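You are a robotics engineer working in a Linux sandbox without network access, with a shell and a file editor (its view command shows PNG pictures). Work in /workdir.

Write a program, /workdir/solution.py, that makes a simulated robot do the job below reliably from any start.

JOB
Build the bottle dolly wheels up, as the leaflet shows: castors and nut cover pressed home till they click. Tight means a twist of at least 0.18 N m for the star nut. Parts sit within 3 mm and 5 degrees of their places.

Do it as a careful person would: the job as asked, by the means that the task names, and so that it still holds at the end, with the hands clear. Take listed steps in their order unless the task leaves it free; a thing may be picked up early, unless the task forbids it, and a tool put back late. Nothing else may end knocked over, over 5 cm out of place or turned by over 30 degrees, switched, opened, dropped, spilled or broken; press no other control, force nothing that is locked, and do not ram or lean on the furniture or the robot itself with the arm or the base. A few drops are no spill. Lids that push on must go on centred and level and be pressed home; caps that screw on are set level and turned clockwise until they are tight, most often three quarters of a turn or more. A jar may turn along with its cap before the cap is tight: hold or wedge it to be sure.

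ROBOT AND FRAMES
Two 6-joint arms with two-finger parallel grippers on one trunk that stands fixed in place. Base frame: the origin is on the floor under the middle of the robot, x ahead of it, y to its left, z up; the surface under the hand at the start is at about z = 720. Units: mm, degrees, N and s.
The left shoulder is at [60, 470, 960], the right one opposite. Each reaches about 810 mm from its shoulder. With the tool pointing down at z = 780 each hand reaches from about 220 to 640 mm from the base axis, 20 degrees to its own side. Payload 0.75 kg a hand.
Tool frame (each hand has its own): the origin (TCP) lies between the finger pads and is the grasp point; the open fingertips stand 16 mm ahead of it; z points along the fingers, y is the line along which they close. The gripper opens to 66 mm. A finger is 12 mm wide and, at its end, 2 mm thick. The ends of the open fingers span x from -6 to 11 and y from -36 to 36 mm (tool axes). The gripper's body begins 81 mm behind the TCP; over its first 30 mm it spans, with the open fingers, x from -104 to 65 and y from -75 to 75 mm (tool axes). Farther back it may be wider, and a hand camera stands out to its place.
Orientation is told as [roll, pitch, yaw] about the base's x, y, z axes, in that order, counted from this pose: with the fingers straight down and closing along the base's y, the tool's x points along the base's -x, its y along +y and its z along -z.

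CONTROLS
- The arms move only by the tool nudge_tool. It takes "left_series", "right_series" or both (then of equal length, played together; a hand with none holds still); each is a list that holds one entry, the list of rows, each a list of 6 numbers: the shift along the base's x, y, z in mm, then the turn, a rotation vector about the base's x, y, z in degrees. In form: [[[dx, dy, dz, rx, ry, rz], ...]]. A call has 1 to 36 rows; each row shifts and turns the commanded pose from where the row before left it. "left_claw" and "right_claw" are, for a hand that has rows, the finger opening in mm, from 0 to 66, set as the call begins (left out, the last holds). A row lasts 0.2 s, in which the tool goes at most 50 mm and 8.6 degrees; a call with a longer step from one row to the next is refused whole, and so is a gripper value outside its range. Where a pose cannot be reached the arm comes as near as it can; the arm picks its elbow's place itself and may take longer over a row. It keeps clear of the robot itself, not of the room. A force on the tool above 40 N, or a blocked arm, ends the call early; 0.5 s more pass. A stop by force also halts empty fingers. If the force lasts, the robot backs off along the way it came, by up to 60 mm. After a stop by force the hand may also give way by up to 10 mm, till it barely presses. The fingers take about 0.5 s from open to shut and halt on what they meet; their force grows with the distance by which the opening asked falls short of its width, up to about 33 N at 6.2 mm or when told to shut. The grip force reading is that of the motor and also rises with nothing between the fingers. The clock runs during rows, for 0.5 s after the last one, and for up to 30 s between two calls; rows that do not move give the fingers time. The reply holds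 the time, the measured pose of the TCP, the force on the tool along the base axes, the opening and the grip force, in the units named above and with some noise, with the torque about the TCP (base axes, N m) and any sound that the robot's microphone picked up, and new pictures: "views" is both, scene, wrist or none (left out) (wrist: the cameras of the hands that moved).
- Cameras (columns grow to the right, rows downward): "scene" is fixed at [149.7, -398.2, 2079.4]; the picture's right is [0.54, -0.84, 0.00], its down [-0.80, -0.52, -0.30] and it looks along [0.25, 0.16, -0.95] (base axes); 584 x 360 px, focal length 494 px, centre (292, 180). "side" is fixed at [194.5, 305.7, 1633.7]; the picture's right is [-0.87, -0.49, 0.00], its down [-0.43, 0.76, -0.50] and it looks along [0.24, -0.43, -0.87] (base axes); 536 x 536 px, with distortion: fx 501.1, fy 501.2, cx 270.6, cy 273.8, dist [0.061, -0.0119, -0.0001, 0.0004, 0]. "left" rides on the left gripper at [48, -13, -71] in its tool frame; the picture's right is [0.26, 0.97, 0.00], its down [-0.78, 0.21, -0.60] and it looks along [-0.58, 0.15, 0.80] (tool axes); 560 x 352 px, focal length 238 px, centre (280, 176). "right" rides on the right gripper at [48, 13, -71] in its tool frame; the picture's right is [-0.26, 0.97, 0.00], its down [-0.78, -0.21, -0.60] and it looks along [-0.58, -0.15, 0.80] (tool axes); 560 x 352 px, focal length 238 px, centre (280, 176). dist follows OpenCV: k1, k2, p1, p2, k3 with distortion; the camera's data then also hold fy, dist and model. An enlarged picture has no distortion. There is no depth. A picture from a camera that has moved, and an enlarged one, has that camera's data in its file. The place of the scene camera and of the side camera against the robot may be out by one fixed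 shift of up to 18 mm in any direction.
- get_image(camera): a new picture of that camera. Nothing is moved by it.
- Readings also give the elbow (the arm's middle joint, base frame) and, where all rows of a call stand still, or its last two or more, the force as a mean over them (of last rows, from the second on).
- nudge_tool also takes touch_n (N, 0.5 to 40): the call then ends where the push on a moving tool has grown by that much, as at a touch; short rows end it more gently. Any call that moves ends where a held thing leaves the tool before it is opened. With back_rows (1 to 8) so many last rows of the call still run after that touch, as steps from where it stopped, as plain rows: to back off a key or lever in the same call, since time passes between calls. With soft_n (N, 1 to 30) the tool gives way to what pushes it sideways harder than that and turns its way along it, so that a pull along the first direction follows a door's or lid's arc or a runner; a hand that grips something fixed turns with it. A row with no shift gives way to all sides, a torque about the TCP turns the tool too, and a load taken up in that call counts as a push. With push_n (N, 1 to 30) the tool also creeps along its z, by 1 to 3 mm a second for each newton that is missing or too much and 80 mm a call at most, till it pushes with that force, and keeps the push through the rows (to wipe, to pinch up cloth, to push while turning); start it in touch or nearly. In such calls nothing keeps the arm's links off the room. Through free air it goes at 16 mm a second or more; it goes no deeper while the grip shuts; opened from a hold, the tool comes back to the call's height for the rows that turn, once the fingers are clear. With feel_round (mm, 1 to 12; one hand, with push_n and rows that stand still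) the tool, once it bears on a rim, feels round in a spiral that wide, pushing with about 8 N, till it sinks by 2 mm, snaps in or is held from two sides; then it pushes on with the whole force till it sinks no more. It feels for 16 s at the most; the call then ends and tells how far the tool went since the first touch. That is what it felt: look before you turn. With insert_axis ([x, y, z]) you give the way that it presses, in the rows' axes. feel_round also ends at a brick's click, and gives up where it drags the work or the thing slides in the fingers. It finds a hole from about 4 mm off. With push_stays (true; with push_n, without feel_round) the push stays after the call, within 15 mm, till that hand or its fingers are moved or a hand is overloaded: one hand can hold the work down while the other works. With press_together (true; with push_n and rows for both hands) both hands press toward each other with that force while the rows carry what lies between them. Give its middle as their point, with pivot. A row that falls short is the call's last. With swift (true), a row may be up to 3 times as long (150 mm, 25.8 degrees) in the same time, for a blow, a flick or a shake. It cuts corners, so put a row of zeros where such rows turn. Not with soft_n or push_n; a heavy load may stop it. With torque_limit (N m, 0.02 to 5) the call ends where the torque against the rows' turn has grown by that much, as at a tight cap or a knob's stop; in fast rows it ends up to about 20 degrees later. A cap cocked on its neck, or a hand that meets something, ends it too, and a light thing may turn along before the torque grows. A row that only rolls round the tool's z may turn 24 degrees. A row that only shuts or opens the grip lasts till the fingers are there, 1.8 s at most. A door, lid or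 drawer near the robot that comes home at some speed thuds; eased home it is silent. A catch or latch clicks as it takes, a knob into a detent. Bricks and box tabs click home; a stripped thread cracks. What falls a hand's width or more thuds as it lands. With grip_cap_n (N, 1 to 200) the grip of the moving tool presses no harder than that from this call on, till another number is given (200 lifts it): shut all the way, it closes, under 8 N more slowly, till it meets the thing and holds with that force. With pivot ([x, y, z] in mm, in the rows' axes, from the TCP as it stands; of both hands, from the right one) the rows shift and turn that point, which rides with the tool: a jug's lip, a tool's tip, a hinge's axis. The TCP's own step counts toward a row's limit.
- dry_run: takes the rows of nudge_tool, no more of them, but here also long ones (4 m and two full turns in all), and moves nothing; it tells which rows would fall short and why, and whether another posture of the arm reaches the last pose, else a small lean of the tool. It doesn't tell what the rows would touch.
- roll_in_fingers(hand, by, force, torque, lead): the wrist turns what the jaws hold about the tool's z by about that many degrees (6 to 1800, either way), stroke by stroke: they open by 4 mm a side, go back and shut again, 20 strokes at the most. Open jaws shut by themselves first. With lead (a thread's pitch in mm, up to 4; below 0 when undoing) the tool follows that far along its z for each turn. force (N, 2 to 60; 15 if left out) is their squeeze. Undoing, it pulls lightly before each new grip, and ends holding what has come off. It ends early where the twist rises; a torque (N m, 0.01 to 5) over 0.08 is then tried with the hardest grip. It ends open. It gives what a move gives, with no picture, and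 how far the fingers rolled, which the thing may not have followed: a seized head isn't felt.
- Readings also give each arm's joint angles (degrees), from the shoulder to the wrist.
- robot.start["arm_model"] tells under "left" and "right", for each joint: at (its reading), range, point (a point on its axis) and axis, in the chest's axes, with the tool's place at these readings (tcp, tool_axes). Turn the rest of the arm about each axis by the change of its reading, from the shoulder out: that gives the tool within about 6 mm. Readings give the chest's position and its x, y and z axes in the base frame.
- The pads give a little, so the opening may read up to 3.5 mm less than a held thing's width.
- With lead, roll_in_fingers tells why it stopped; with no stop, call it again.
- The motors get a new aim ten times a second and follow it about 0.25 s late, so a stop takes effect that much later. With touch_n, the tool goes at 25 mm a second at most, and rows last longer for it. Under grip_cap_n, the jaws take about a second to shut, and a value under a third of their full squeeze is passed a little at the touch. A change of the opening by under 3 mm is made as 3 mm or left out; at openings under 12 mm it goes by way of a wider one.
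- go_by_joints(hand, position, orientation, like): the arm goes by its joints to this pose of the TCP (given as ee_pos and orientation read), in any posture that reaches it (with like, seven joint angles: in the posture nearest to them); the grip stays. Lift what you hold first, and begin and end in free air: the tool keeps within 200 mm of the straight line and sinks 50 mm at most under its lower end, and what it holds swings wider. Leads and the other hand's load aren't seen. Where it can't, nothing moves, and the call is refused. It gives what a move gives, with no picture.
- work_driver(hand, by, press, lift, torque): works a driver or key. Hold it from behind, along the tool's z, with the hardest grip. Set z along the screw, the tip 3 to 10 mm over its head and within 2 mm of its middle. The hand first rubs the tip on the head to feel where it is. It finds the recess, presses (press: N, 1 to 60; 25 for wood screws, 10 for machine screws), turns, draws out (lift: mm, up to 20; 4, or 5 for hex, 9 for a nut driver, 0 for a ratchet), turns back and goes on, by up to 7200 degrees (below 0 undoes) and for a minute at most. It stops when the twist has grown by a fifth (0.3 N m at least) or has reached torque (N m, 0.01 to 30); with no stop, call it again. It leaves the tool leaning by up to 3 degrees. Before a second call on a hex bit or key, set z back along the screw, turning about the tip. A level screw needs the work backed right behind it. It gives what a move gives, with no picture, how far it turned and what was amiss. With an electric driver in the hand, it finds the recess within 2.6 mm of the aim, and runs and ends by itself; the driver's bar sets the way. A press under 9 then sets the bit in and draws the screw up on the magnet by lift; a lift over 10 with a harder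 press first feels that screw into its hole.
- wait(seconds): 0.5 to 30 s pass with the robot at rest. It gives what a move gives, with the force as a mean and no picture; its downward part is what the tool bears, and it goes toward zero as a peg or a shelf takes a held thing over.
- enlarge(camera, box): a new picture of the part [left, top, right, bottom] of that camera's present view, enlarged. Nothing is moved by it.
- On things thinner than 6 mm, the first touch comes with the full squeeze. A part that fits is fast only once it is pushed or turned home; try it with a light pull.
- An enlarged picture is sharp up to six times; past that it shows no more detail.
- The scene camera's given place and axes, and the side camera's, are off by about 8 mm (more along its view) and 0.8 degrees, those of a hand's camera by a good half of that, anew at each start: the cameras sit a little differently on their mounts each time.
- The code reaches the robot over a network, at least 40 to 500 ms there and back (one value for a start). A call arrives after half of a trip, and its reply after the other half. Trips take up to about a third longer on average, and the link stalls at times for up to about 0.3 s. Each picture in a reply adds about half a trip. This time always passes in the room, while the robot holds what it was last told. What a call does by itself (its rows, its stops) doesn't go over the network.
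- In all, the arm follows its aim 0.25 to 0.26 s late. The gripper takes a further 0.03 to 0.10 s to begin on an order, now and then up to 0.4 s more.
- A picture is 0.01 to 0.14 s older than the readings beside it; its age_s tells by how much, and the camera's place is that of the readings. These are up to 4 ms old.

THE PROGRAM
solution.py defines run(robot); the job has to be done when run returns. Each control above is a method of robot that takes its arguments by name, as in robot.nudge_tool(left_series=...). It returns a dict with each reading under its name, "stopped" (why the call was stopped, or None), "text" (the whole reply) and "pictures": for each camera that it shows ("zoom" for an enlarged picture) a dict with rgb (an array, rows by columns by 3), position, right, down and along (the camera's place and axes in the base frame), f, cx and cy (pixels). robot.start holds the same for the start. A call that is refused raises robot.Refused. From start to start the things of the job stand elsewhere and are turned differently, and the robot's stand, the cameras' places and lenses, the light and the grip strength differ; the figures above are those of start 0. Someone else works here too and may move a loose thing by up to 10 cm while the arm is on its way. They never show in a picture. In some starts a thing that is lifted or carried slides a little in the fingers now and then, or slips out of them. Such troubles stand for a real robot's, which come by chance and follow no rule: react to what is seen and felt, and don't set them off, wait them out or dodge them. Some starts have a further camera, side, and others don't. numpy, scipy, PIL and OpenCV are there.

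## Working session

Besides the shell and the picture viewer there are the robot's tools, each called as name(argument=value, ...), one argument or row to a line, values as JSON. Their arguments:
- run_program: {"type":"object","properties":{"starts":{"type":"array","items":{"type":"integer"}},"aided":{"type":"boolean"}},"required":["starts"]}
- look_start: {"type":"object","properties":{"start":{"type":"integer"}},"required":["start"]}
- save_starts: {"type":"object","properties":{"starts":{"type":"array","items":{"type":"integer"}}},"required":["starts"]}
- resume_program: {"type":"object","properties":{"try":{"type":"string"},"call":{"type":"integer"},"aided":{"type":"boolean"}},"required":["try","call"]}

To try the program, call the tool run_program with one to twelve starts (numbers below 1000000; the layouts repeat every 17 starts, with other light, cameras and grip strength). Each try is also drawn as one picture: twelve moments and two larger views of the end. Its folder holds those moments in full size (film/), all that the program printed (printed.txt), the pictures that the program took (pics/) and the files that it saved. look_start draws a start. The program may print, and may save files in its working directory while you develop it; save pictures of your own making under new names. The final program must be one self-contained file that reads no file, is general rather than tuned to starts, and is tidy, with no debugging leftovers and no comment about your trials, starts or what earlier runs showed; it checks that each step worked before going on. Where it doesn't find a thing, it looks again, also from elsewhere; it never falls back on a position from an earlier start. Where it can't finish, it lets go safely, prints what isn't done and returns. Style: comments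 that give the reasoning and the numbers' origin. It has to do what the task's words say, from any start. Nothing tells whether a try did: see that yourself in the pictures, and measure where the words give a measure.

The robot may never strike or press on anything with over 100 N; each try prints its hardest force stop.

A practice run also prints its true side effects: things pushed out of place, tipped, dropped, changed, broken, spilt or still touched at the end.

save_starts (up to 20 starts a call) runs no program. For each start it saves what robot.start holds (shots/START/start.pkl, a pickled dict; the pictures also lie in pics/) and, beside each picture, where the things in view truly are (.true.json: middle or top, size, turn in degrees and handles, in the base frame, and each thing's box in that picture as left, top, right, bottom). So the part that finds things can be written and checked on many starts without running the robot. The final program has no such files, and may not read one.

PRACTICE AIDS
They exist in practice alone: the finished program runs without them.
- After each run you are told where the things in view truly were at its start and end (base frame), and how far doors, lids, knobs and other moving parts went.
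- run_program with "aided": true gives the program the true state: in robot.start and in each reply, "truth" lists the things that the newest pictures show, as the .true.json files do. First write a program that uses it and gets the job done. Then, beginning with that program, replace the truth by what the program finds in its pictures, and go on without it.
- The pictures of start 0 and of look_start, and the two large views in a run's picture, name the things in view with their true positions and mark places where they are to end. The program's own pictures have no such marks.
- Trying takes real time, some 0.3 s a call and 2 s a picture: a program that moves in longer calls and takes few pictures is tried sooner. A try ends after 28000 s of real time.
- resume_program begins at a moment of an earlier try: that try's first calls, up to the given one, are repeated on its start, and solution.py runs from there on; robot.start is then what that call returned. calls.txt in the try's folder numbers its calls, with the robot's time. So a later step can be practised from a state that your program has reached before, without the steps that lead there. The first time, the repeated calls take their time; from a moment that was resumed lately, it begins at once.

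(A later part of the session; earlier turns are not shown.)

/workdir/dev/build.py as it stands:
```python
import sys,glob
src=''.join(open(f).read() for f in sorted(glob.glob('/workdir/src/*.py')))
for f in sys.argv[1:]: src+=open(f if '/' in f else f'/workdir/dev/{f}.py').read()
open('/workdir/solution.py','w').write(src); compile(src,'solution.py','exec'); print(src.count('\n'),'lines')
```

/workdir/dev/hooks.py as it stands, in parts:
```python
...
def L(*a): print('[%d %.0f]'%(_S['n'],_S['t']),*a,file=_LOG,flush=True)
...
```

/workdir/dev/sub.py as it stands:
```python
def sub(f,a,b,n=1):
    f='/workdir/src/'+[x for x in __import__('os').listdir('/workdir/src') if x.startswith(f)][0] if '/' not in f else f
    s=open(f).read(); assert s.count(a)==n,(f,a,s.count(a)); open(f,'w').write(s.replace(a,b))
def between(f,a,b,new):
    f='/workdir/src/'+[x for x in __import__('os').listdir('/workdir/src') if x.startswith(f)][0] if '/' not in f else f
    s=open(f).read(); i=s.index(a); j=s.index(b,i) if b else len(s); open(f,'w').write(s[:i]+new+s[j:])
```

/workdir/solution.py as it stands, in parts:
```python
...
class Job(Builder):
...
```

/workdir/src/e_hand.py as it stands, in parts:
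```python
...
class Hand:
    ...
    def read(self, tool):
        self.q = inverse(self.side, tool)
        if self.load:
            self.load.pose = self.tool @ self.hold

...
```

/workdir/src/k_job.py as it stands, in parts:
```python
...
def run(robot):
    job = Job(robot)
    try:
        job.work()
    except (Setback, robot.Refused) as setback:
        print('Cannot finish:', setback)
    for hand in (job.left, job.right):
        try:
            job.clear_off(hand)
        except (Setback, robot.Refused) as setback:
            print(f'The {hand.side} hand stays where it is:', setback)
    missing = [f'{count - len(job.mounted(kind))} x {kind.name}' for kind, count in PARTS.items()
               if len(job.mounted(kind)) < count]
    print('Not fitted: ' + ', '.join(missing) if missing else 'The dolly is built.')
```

```bash
cd /workdir; cat src/c_parts.py src/f_bench.py
```

```text
# ---------------------------------------------------------------------------------------------
# The parts, with dimensions measured from close pictures. Each has its origin at the bottom, on
# its axis, and z up as it sits in the finished dolly.
# ---------------------------------------------------------------------------------------------

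TABLE = 720.0  # as the task gives it; the calibration measures heights from here
TRAY_FLOOR, BLOCK_TOP = 4.0, 24.0
ARM_RADIUS, SOCKET_X, DOLLY_RADIUS = 88.4, 49.0, 152.4
DECK = 27.0  # the height of the hub's boss and of the mounted arms
STEM, AXLE = 18.0, np.array([10.0, 0.0, 52.0])  # of a castor


def hub_solids():
    rim, half_slot = 62.0, 15.7
    solids = [lathe([(rim, 0), (rim, 5.2)], step=6), lathe([(16.9, 5.2), (16.9, 26.8)]),
              lathe([(6.5, 26.8), (6.5, 49.4), (5.6, 51)], step=15)]
    corner = np.degrees(np.arcsin(half_slot / rim))
    wedge = np.vstack([circle(rim, start=corner, end=72 - corner, step=6),
                       circle(half_slot / np.sin(np.radians(36)), start=36, end=36)])
    for k in range(5):
        solids += [prism(wedge, 5.2, 26.6) @ rz(72 * k).T,
                   lathe([(3.95, 5.2), (3.95, 23.3), (3.3, 24.6)], (42.2, 0), step=20) @ rz(72 * k).T]
    return [(s, 'grey') for s in solids], []


def arm_solids():
    outline = np.vstack([circle(15.3, (SOCKET_X, 0), -90, 90), [(-64.4, 15.3), (-64.4, -15.3)]])
    return ([(prism(outline, 5.2, DECK), 'blue'), (lathe([(15.3, 0), (15.3, 5.2)], (SOCKET_X, 0)), 'blue')],
            [((-46.2, 0, DECK), 4.5, UP), ((SOCKET_X, 0, DECK - 1.4), 5.6, UP)])


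def plate_solids():
    return ([(lathe([(52, 0), (52, 4)], step=6), 'grey'), (lathe([(18.7, 4), (18.7, 15)]), 'grey')],
            [((0, 0, 15), 7.2, UP)])


def nut_solids():
    point = np.array([(0, 0), (14.9, 8.6), (22.3, 2), (22.3, -2), (14.9, -8.6)])
    solids = [lathe([(23, 0), (23, 2)]), lathe([(6.5, 14.5), (6.5, 21)], step=15)]
    solids += [prism(point, 2, 14.5) @ rz(60 * k).T for k in range(6)]
    return [(s, 'dark') for s in solids], []


def cover_solids():
    return [(lathe([(14, 0), (14, 8.8), (13.8, 9.5), (13.2, 10)]), 'yellow')], []


def castor_solids():
    """The wheel trails towards +x and its axle lies along y."""
    axle = AXLE[::2]
    ear = np.vstack([circle(10.5, (7.8, 49.3), 0, 180, 15), [(-12, 25), (13.6, 25)]])
    tread = [(16.9 + 3.1 * np.cos(a), side * (6 + 3.1 * np.sin(a)))
             for a in np.radians([0, 22, 45, 68, 90]) for side in (1, -1)]
    sideways = [(prism(ear, 11.1, 13.8), 'dark'), (prism(ear, -11.1, -13.8), 'dark'),
                (lathe(tread, axle), 'tyre'), (lathe([(13.5, -9.5), (13.5, 9.5)], axle), 'yellow'),
                (lathe([(3, -14.8), (3, 14.8)], axle, 30), 'steel')]
    solids = [(corners @ rx(90).T, paint) for corners, paint in sideways]
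    return solids + [(lathe([(4.3, 0), (5.5, 1.5), (5.5, STEM)], step=20), 'steel'),
                     (lathe([(13, STEM), (13, 23.6)], step=15), 'steel'),
                     (box((-12, 13.6), (-11.1, 11.1), (25, 27.7)), 'dark')], []


def tray_solids():
    solids = [box((-155.5, 155.5), (-103.5, 103.5), (0, TRAY_FLOOR))]
    for side in (1, -1):
        solids += [box((side * 155.5, side * 153.5), (-103.5, 103.5), (TRAY_FLOOR, 11)),
                   box((-153.5, 153.5), (side * 103.5, side * 101.5), (TRAY_FLOOR, 11))]
    return [(s, 'brown') for s in solids], []


def rack_solids():
    """The tray that also holds the block with the castors' holes."""
    holes = [(34.7, -62), (34.7, 0), (34.7, 62), (106.5, -31), (106.5, 31)]
    return (tray_solids()[0] + [(box((9.4, 134.4), (-97.3, 97.3), (TRAY_FLOOR, BLOCK_TOP)), 'wood')],
            [((x, y, BLOCK_TOP), 6, UP) for x, y in holes])


class Kind:
    """A kind of thing: its model, how often it repeats in a turn about z (0: it is round), and
    its usual and its rare stances, each as groups of (turns, height of what it stands on)."""

    def __init__(self, name, model, spacing, repeats, usual, rare=(), crispness=1.0):
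        self.name, self.model, self.repeats = name, model, repeats
        self.shape = Shape(*model, spacing, crispness)
        self.usual, self.rare = ([pose([0, 0, TABLE + floor - (self.shape.hull @ r[2]).min()], r)
                                  for turns, floor in groups for r in turns] for groups in (usual, rare))

    def nearest_twin(self, where, like):
        """Of the poses that look the same as this one, the one nearest to another."""
        return nearest_turn(where, like, self.repeats)


def yawed(step, leans=(np.eye(3),), span=360):
    return [rz(a) @ lean for a in np.arange(0, span, step) for lean in leans]


LEVEL = [np.eye(3)]
LYING = yawed(15, [ry(tilt) @ rz(roll) for tilt in (70, 90, 110) for roll in range(0, 360, 30)])
HUB = Kind('hub', hub_solids(), 1.5, 5, [(yawed(8, span=72), 0)])
# A loose arm slopes by nearly 3 degrees, since its round end stands on the socket's boss.
ARM = Kind('arm', arm_solids(), 1.5, 1, [(yawed(6, [ry(-2.6)]), 3)],
           [(yawed(6, [rx(90), rx(-90), rx(180)]), 2), (yawed(6), 20), (yawed(6, [ry(12), ry(-14)]), 0)], 1.15)
PLATE = Kind('clamp plate', plate_solids(), 1.5, 0, [(LEVEL, 4)], [(LEVEL, 26), (yawed(30, [rx(12)]), 2)])
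NUT = Kind('star nut', nut_solids(), 1.0, 6, [(yawed(12, span=60), 4)],
           [(yawed(12, span=60), 28), (yawed(30, [rx(158), rx(90)]), 2)])
COVER = Kind('nut cover', cover_solids(), 1.0, 0, [(LEVEL, 4)], [(LEVEL, 28), (yawed(20, [rx(90)], 180), 2)])
CASTOR = Kind('castor', castor_solids(), 1.0, 1, [(yawed(15), 6), (LYING, 2)], [(LYING, BLOCK_TOP)], 1.12)
WHEEL, FORK = (Shape([solid for solid in CASTOR.model[0] if solid[1] in paints], spacing=1.0)
               for paints in (('tyre', 'yellow'), ('dark',)))
TRAY = Kind('arm tray', tray_solids(), 4.0, 2, [(yawed(4, span=180), 0)])
RACK = Kind('castor tray', rack_solids(), 4.0, 1, [(yawed(4), 0)], crispness=0.9)


def assembly(members):
    """The kind of thing that (kind, pose) pairs make together."""
    solids = [(place(at, corners), paint) for kind, at in members for corners, paint in kind.model[0]]
    holes = [(place(at, centre), radius, at[:3, :3] @ normal)
             for kind, at in members for centre, radius, normal in kind.model[1]]
    return Kind('dolly', (solids, holes), 2.0, 1, [(yawed(3), 0)])


# The gripper in its tool frame, from the task's figures and from pictures of it. A finger is a
# wedge whose inner face, at y = 0, leans outward behind the pad.
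FINGER_CORNERS = np.vstack([box((-6, 6), (0, 2), (16,)), box((-11, 12), (0, 9), (-2,)),
                            box((-22, 25), (3, 24), (-40,)), box((-28, 33), (4, 27), (-52, -66)),
                            box((-24, 28), (4, 27), (-80,))])
FINGERS = [Shape([(FINGER_CORNERS * [1, side, 1], 'dark')], spacing=2.5) for side in (1, -1)]
PALM = Shape([(box((-37, 37), (-79, 79), (-108, -78)), 'dark'),    # the fingers' rail
              (box((-40, 40), (-32, 32), (-235, -108)), 'dark'),   # the wrist
              (box((-113, -40), (-29, 29), (-153, -106)), 'dark'),  # the bracket behind
              (box((37, 69), (-26, 26), (-97, -70)), 'dark')],     # the camera
             spacing=6.0)
FOREARM = Shape([(box((-40, 40), (-40, 40), (-330, 30)), 'dark')], spacing=10.0)
# The deck that the arms stand on reaches out over the table's edge. The size of their feet and
# columns is that which dry runs keep clear.
ROBOT_DECK = Shape([(box((-260, 188), (-610, 610), (780, 836)), 'dark')]
                   + [(box((60 - half, 60 + half), (y - half, y + half), (836, top)), 'dark')
                      for y in (-470, 470) for half, top in ((106, 912), (72, 975))], spacing=60.0)
# The leaflet is an A3 card that leans back by 27 degrees; a somewhat steeper wall stands for it.
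WALL_LEAN = 20.0
WALL = Shape([(box((0, 200), (-330, 330), (-100, 330)) @ ry(WALL_LEAN).T, 'white')], spacing=60.0)


# ---------------------------------------------------------------------------------------------
# The bench: what is known to be where, and moving the hands among it.
# ---------------------------------------------------------------------------------------------

PARKED = {'left': np.array([40.0, -25, 115, 0, 80, 0]), 'right': np.array([-40.0, -25, 115, 0, 80, 0])}
ROOM = 20.0  # kept free in travel, where the hand lags and cuts corners


class Thing:
    def __init__(self, kind, where):
        self.kind, self.shape, self.pose = kind, kind.shape, where
        self.source = where  # from where it was last picked up
        self.stray = False  # whether it has fallen or been moved, and may lie in the way
        self.failed = []  # grips that did not work on it

    @property
    def centre(self):
        return place(self.pose, self.shape.centre)

    @property
    def tilt(self):
        return angle_between(self.pose[:3, 2], UP)

    @property
    def at_rest(self):
        """The pose, levelled if the thing can only stand on the table."""
        if self.kind in (TRAY, RACK, HUB) or self.kind.name == 'dolly':
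            return pose([*self.pose[:2, 3], TABLE], rz(heading(self.pose[:3, 0])))
        return self.pose

    def surround(self, reach):
        """Points that span the thing and this much round it."""
        corners = box((-reach, reach), (-reach, reach), (0,))
        return (place(self.pose, self.shape.hull)[:, None] + corners).reshape(-1, 3)


def cheapest(costs, count):
    """The indices of the lowest costs, without infinite ones."""
    return np.argsort(costs, None)[:min(count, np.isfinite(costs).sum())]


def travel_time(a, b):
    """Roughly, in seconds: the wrist turns by 42 degrees a second, the big joints by 25."""
    return np.max(np.abs(a - b) / [25, 25, 30, 42, 42, 42], -1)


class Bench:
    def __init__(self, robot):
        self.robot = robot
        self.left, self.right = Hand(robot, 'left'), Hand(robot, 'right')
        self.things = []
        self.wall, self.first_x = None, None  # the leaflet's pose, and how far off the hub was found
        # Until the parts are known, the hands keep above the tallest: a castor in its block.
        self.floor = TABLE + 78

    def other(self, hand):
        return self.left if hand is self.right else self.right

    def all(self, kind):
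        return [thing for thing in self.things if thing.kind is kind]

    def obstacles(self, hand, ignore=()):
        other = self.other(hand)
        fixed = [(ROBOT_DECK, pose())] + ([] if self.wall is None else [(WALL, self.wall)])
        return ([(t.shape, t.pose) for t in self.things if t is not hand.load and t not in ignore]
                + fixed + other.fingers() + other.body(other.q))

    def gap(self, parts, obstacles, limit=ROOM):
        """The least distance of these (shape, pose) pairs from the table and the obstacles."""
        points = np.vstack([place(where, shape.skin) for shape, where in parts])
        limit = min(limit, points[:, 2].min() - self.floor)
        for shape, where in obstacles:
            if any(np.linalg.norm(place(at, part.centre) - place(where, shape.centre))
                   < part.radius + shape.radius + limit for part, at in parts):
                limit = shape.distance(place(inv(where), points), limit)
        return limit

    def room(self, hand, q, opening=None, ignore=(), loaded=True):
        tool = hand.tool_at(q)
        parts = hand.fingers(tool, opening) + hand.body(q)
        if loaded and hand.load:
            parts.append((hand.load.shape, tool @ hand.hold))
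        return self.gap(parts, self.obstacles(hand, ignore))

    def passes(self, hand, stops, opening, room):
        """Whether the way through these postures has so much room, except near its tight ends."""
        path = np.vstack([np.linspace(a, b, int(travel_time(a, b) * 10) + 2)[1:] for a, b in zip(stops, stops[1:])])
        tips = hand.tool_at(path)[:, :3, 3]
        needed = np.full(len(path), room - 0.1)
        for end in (stops[0], stops[-1]):
            away = np.linalg.norm(tips - hand.tool_at(end)[:3, 3], axis=1)
            needed = np.minimum(needed, self.room(hand, end, opening) - 2 + away * room / 100)
        return all(self.room(hand, q, opening) >= least for q, least in zip(path, needed))

    def detours(self, hand, goal):
        def raised(q, height, ahead=0):
            tool = hand.tool_at(q)
            inward = unit((SHOULDERS[hand.side] - tool[:3, 3]) * [1, 1, 0])
            ways = [shifted(tool, height * (UP + share * inward) + [ahead, 0, 0]) for share in (0, 0.3, 0.7)]
            return [hand.joints(way) for way in ways if np.isfinite(hand.strain(way))][:1]

        yield []
        for height, ahead in ((30, 0), (70, 0), (30, 40), (130, 0), (90, 70), (200, 0)):
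            up, down = raised(hand.q, height, ahead), raised(goal, height, ahead)
            yield from (up, down, up + down)
        yield raised(hand.q, 100) + [PARKED[hand.side]] + raised(goal, 100)

    def go(self, hand, goal, rest=0, opening=None):
        """Takes a hand to a posture by the shortest way that is free; slowly, if it is tight."""
        widest = max(hand.width, opening or 0)
        for room, pace in ((ROOM, 45), (ROOM / 3, 15)):
            for stops in self.detours(hand, goal):
                if self.passes(hand, [hand.q, *stops, goal], widest, room):
                    return hand.follow([*stops, goal], pace, rest, opening)
        raise Setback(f'the {hand.side} hand has no free way')

    def park(self, *hands):
        for hand in hands:
            if travel_time(hand.q, PARKED[hand.side]) > 0.2:
                self.go(hand, PARKED[hand.side])
```

```bash
cd /workdir; cat src/h_calibrate.py; head -14 src/g_look.py
```

```text
# ---------------------------------------------------------------------------------------------
# Calibration. The joints read up to 4 degrees wrong, each by a constant amount, and the cameras
# sit a few mm off. Both follow from looking at the hub from several postures.
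# ---------------------------------------------------------------------------------------------

class Calibration:
    """Unknown are six joint offsets, the camera's shift and turn on its mount, and the hub's
    x, y, z and yaw."""

    DOUBT = np.array([2.5] * 6 + [5] * 3 + [0.5] * 3 + [200, 200, 2.5, 60])
    NOISE = np.repeat([0.3, 0.1], 3)  # what this model leaves unexplained in a sighting

    def __init__(self, hand, hub):
        self.hand = hand
        self.prior = np.r_[np.zeros(12), hub[:2, 3], TABLE, heading(hub[:3, 0])]
        self.guess, self.covariance = self.prior, np.diag(self.DOUBT ** 2)
        self.cameras, self.seen, self.weights, self.tints, self.misfit = [], [], [], [], 0.0

    @property
    def hub(self):
        return pose(self.guess[12:15], rz(self.guess[15]))

    def mount(self, guess):
        return self.hand.given_mount @ pose(guess[6:9], rot(guess[9:12]))

    def misses(self, guess, reads, seen):
        hubs = forward(self.hand.side, reads + guess[:6]) @ self.mount(guess) @ seen
        return np.c_[(hubs[:, :3, :3] - np.eye(3)) @ HUB.shape.centre + hubs[:, :3, 3] - guess[12:15],
                     rotvec(hubs[:, :3, :3] @ rz(-guess[15]))]

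    def add(self, picture, sighting):
        self.cameras.append(forward(self.hand.side, self.hand.q) @ self.hand.given_mount)
        self.tints.append(picture.tint(HUB.shape, sighting.pose))
        self.seen.append(inv(picture.pose) @ HUB.nearest_twin(sighting.pose, self.hub))
        covariance = np.linalg.inv(sighting.information) + np.diag(self.NOISE ** 2)
        self.weights.append(np.linalg.cholesky(np.linalg.inv(covariance)).T)
        reads = inverse(self.hand.side, np.array(self.cameras) @ inv(self.hand.given_mount))
        seen, weights = np.array(self.seen), np.array(self.weights)
        result = least_squares(lambda guess: np.r_[(weights @ self.misses(guess, reads, seen)[..., None]).ravel(),
                                                   (guess - self.prior) / self.DOUBT], self.guess)
        self.guess, self.covariance = result.x, np.linalg.inv(result.jac.T @ result.jac)
        self.misfit = np.sqrt(np.mean(result.fun ** 2))
        self.hand.offsets, self.hand.mount = self.guess[:6].copy(), self.mount(self.guess)

    def telling_postures(self):
        """Postures that look at the hub, in the order of how much they would tell for their time."""
        axes = np.tile(VIEW_AXES, (3, 1, 1))
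        backs = np.repeat([105, 150, 210], len(VIEW_AXES))
        tools = pose(place(self.hub, HUB.shape.centre) - backs[:, None] * axes[:, :, 2], axes)
        # The first looks keep higher, as the hand may yet be 40 mm lower than it reads.
        lowest = TABLE + (150 if len(self.seen) < 3 else 118)
        tools = tools[(self.hand.strain(tools) < 0.5) & (tools[:, 2, 3] > lowest)]
        reads, seen = self.hand.joints(tools), inv(tools @ self.hand.mount) @ self.hub
        slopes = np.stack([self.misses(self.guess + 0.01 * step, reads, seen) for step in np.eye(16)], -1)
        slopes = (slopes - self.misses(self.guess, reads, seen)[..., None]) / 0.01 / (2 * self.NOISE[:, None])
        gain = np.linalg.slogdet(np.eye(6) + slopes @ self.covariance @ np.swapaxes(slopes, 1, 2))[1]
        slant = angle_between((tools @ self.hand.mount)[:, :3, 3] - self.hub[:3, 3], UP)
        cost = 0.25 * travel_time(reads, self.hand.q) + (np.maximum(slant - 25, 0) / 15) ** 2 + 2 * strain(reads)
        return reads[np.argsort(cost - gain)]


class Surveyor(Lookout):
    def spot_hub(self):
        """The hub's pose as the scene camera sees it, with the hands out of its way."""
        self.park(self.left, self.right)
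        squares = [(*hub.centre[:2], 20) for hub in self.all(HUB)] + [(430, -40, 240), (430, -40, 400)]
        self.things = [thing for thing in self.things if thing.kind is not HUB]
        for square in squares:
            for hub in self.spot(self.overhead, HUB, square, 1):
                self.lens['white'] = self.overhead(hub.surround(5)).tint(HUB.shape, hub.pose)
                return hub.pose
        raise Setback('the hub is not in sight')

    def sight_hub(self, hand, calibration):
        hub, = self.all(HUB)
        hub.pose = calibration.hub
        for reach, slack in ((20, 0), (45, 28), (150, 42))[len(calibration.seen) < 3:]:
            picture = hand.picture(hub.surround(reach))
            guesses = [found for height in range(-slack, slack + 1, 14) for found in sweep(
                picture, HUB.shape, [shifted(s, height * UP) for s in HUB.usual], hub.centre, reach, 1)[:2]]
            guesses = [where for _, where in sorted(guesses, key=lambda found: -found[0])[:3]]
            sighting = self.examine(picture, HUB.shape, guesses, (30, 30, 30, 8, 8, 8), hub, 6)
            if convincing(sighting):
                return calibration.add(picture, sighting)

    def calibrate(self, hand):
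        """Calibrates a hand, and makes it agree with the scene camera about the hub. The first
        hand then sets the scene camera's place, and the scene camera that of the second."""
        before = self.spot_hub()
        if self.wall is None:
            self.first_x, self.wall = before[0, 3], pose([before[0, 3] + 150, -250, TABLE])
        hand.offsets, hand.base, hand.mount = np.zeros(6), np.zeros(3), hand.given_mount
        calibration, visited = Calibration(hand, before), []
        while len(calibration.seen) < 9 and len(visited) < 14 and calibration.misfit < 4:
            fresh = (q for q in calibration.telling_postures()[:400] if all(travel_time(q, v) > 0.3 for v in visited))
            goal = next((q for q in fresh if self.room(hand, q, 66) >= ROOM), None)
            if goal is None:
                break
            visited.append(goal)
            self.go(hand, goal, 3, 66)
            self.sight_hub(hand, calibration)
        after = HUB.nearest_twin(self.spot_hub(), calibration.hub)
        if np.linalg.norm(after[:2, 3] - before[:2, 3]) > 3:
            raise Setback('the hub was moved while the hand looked at it')
        if len(calibration.seen) < 6 or calibration.misfit > 2.5:
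            raise Setback(f'the looks of the {hand.side} hand at the hub do not agree')
        hand.lens['white'], hand.calibrated = np.median(calibration.tints, 0), True
        twist = wrap(heading(after[:3, 0]) - heading(calibration.hub[:3, 0]))
        hand.offsets[0] += twist
        hand.base = UP * (TABLE - calibration.hub[2, 3])
        seen = shifted(turned(calibration.hub, twist * UP, SHOULDERS[hand.side]), hand.base)
        if hand is self.right:
            self.scene = shifted(self.scene, seen[:3, 3] - after[:3, 3])
            self.all(HUB)[0].pose = seen
        else:
            hand.base += (after[:3, 3] - seen[:3, 3]) * [1, 1, 0]


# ---------------------------------------------------------------------------------------------
# Looking for things: first with the scene camera, then closely with a hand's.
# ---------------------------------------------------------------------------------------------

# The tool's turns that are tried for a look. What lies ahead on the tool's axis shows between the
# fingertips.
VIEW_AXES = np.array([rz(yaw) @ ry(lean) @ rx(roll) @ DOWN_AXES for yaw in range(-180, 180, 15)
                      for lean in range(-48, 37, 12) for roll in range(-30, 31, 15)])
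# Doubts about a pose, along and about the base's axes: of a thing that may lie anyhow, and of one
# that stands flat.
LOOSE, STANDING = np.array([10, 10, 6, 10, 10, 15.0]), np.array([10, 10, 3, 1, 1, 15.0])
# Squares (x, y, reach) that cover the table as far as the hands can get.
```

```bash
cd /workdir; sleep 280; cat /tmp/mock.out; cat dev/mockall.sh; grep -n "def run" -A32 dev/hooks.py | head -70
```

```text
0 336 calls 33s: a1 sw a2 sw a3 sw a4 sw !left nogrip arm BN move left a5 P N C c1 c2 sw c3 sw HO c4 sw HO c5 
1 278 calls 29s: a1 a2 a3 a4 a5 P N C c1 sw c2 c3 HO c4 move right sw HO c5 
2 277 calls 33s: a1 a2 a3 a4 a5 P N C c1 c2 sw c3 HO c4 move right sw HO c5 
3 309 calls 37s: a1 a2 a3 a4 a5 P N C c1 HO c2 sw HO c3 sw HO c4 sw sw HO c5 
4 288 calls 35s: a1 a2 a3 a4 a5 P N C c1 c2 HO c3 sw HO c4 move right sw HO c5 
5 264 calls 30s: a1 a2 sw a3 a4 a5 P N C c1 c2 sw c3 sw c4 HO c5 
6 300 calls 29s: a1 a2 sw a3 a4 !left nogrip arm BN move left a5 P N C c1 sw c2 c3 HO c4 move right sw HO c5 
7 264 calls 30s: a1 a2 a3 a4 a5 P N C c1 c2 sw c3 sw c4 sw HO c5 
8 254 calls 26s: a1 a2 a3 a4 a5 P N C c1 sw c2 c3 sw c4 sw c5 
9 300 calls 33s: a1 !left nogrip arm BN move left a2 sw !left nogrip arm BN move left a3 !left nogrip arm BN move left a4 a5 P N C c1 c2 c3 sw c4 sw HO c5 
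10 359 calls 35s: a1 sw a2 sw a3 sw !left nogrip arm BN move left a4 sw !left nogrip arm BN move left a5 P N C c1 c2 sw HO c3 sw HO c4 sw HO c5 
11 279 calls 30s: a1 a2 a3 a4 !left nogrip arm BN move left a5 P N C c1 c2 sw c3 sw c4 move right HO c5 
12 298 calls 30s: a1 a2 a3 a4 !left nogrip arm BN move left a5 P N C c1 c2 sw c3 sw HO c4 sw sw HO c5 
13 304 calls 38s: a1 a2 a3 a4 a5 P N !right nogrip nut cover drag right nut cover C c1 sw c2 HO c3 sw HO c4 sw sw HO c5 
14 254 calls 26s: a1 a2 a3 a4 a5 P N C c1 c2 sw c3 sw c4 sw c5 
15 320 calls 30s: move right a1 sw a2 sw a3 sw a4 sw !left nogrip arm BN move left a5 P N C c1 c2 c3 c4 sw HO c5 
16 331 calls 35s: a1 sw a2 sw a3 sw a4 sw !left nogrip arm BN move left a5 P N C c1 c2 c3 sw HO c4 move right sw HO c5 
#!/bin/bash
cd /workdir; echo ${@:-0 1 2 3 4 5 6 7 8 9 10 11 12 13 14 15 16} | tr ' ' '\n' | OMP_NUM_THREADS=1 OPENBLAS_NUM_THREADS=1 xargs -P2 -n1 python3 dev/mock.py 2>&1 | sort -n
143:def run(robot): guarded(_run,Spy(robot)); L('END cpu %.0f'%time.process_time())
```

```bash
cd /workdir; cat > /tmp/p2.py <<'E'
exec(open('/workdir/dev/sub.py').read())
sub('k', """    except (Setback, robot.Refused) as setback:
        print('Cannot finish:', setback)
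""", """    except Exception as trouble:  # whatever it was, the hands have to let go safely
        print('Cannot finish:', trouble)
""")
E
python3 /tmp/p2.py; sed -n 100,145p dev/hooks.py; python3 dev/build.py hooks
```

```text
def _enter(self,hand,seat,target,aside):
    l=self.lift; got=[]
    def lf(*a): got.append(self.misfit(hand.load,seat)); l(*a)
    self.lift=lf
    try: r=_en(self,hand,seat,target,aside)
    finally: del self.lift
    L('ENTER',seat.kind.name,aside,r,got[0] if got else self.misfit(hand.load,seat)); return r
Builder.enter=_enter
_si=Setback.__init__
def _sinit(self,*a): _si(self,*a); L('SETBACK',*a)
Setback.__init__=_sinit
def trace(cls,*names):
    for n in names:
        def w(f,n=n):
            def g(self,*a,**k):
                L('>',n,*[x.side if isinstance(x,Hand) else x.name if isinstance(x,Kind) else x.kind.name for x in a if isinstance(x,(Hand,Thing,Seat,Kind))]); r=f(self,*a,**k)
                if isinstance(r,(bool,np.bool_)): L('<',n,r)
                return r
            return g
        setattr(cls,n,w(getattr(cls,n)))
trace(Job,'grasp','take_aim','slide','let_go','put_down','confirm','find_again','swing_dolly','bring_nearer','hand_over','bear_on','move','drag','search','withdraw')
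_st=Hand.line_up
def _settle(self,tool,way,d,point=(0,0,0),*a,**k):
    r=_st(self,tool,way,d,point,*a,**k); L('lined up',offset(tool,self.tool,np.array(point,float)),'step',r); return r
Hand.line_up=_settle
_sh=Hand.shift
def _shift(self,*a,**k):
    t=self.tool; r=_sh(self,*a,**k); L('shifted',offset(self.tool,t,np.zeros(3))); return r
Hand.shift=_shift
_pe=Job.persist
def _persist(self,f,*a):
    t0=time.time(); c0=time.process_time(); n=_S['n']; _pe(self,f,*a)
    if _S['n']>n:
        name=f.__name__+' '+' '.join(x.side if isinstance(x,Hand) else x.name if isinstance(x,Kind) else str(x)[:3] for x in a)
        L('STEP',name,'%.0fs cpu %.0fs'%(time.time()-t0,time.process_time()-c0)); checkpoint(self,name)
Job.persist=_persist
def step(b,f,*a): b.persist(f,*a)
_run=run
def guarded(f,*a):
    import traceback
    try: return f(*a)
    except Exception as e:
        L('CRASH',traceback.format_exc()); _print('CRASH',repr(e)[:200],traceback.format_exc().strip().split('\n')[-3][:150])
def run(robot): guarded(_run,Spy(robot)); L('END cpu %.0f'%time.process_time())
2630 lines
```

```bash
cd /workdir; cat >> dev/hooks.py <<'E'
_wk=Job.work
def _work(self):
    import traceback
    try: return _wk(self)
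    except Setback: raise
    except Exception: L('CRASH',traceback.format_exc()); raise
Job.work=_work
E
python3 dev/build.py hooks; python3 -c "import ast;ast.parse(open('solution.py').read())"
```

```text
2637 lines
```

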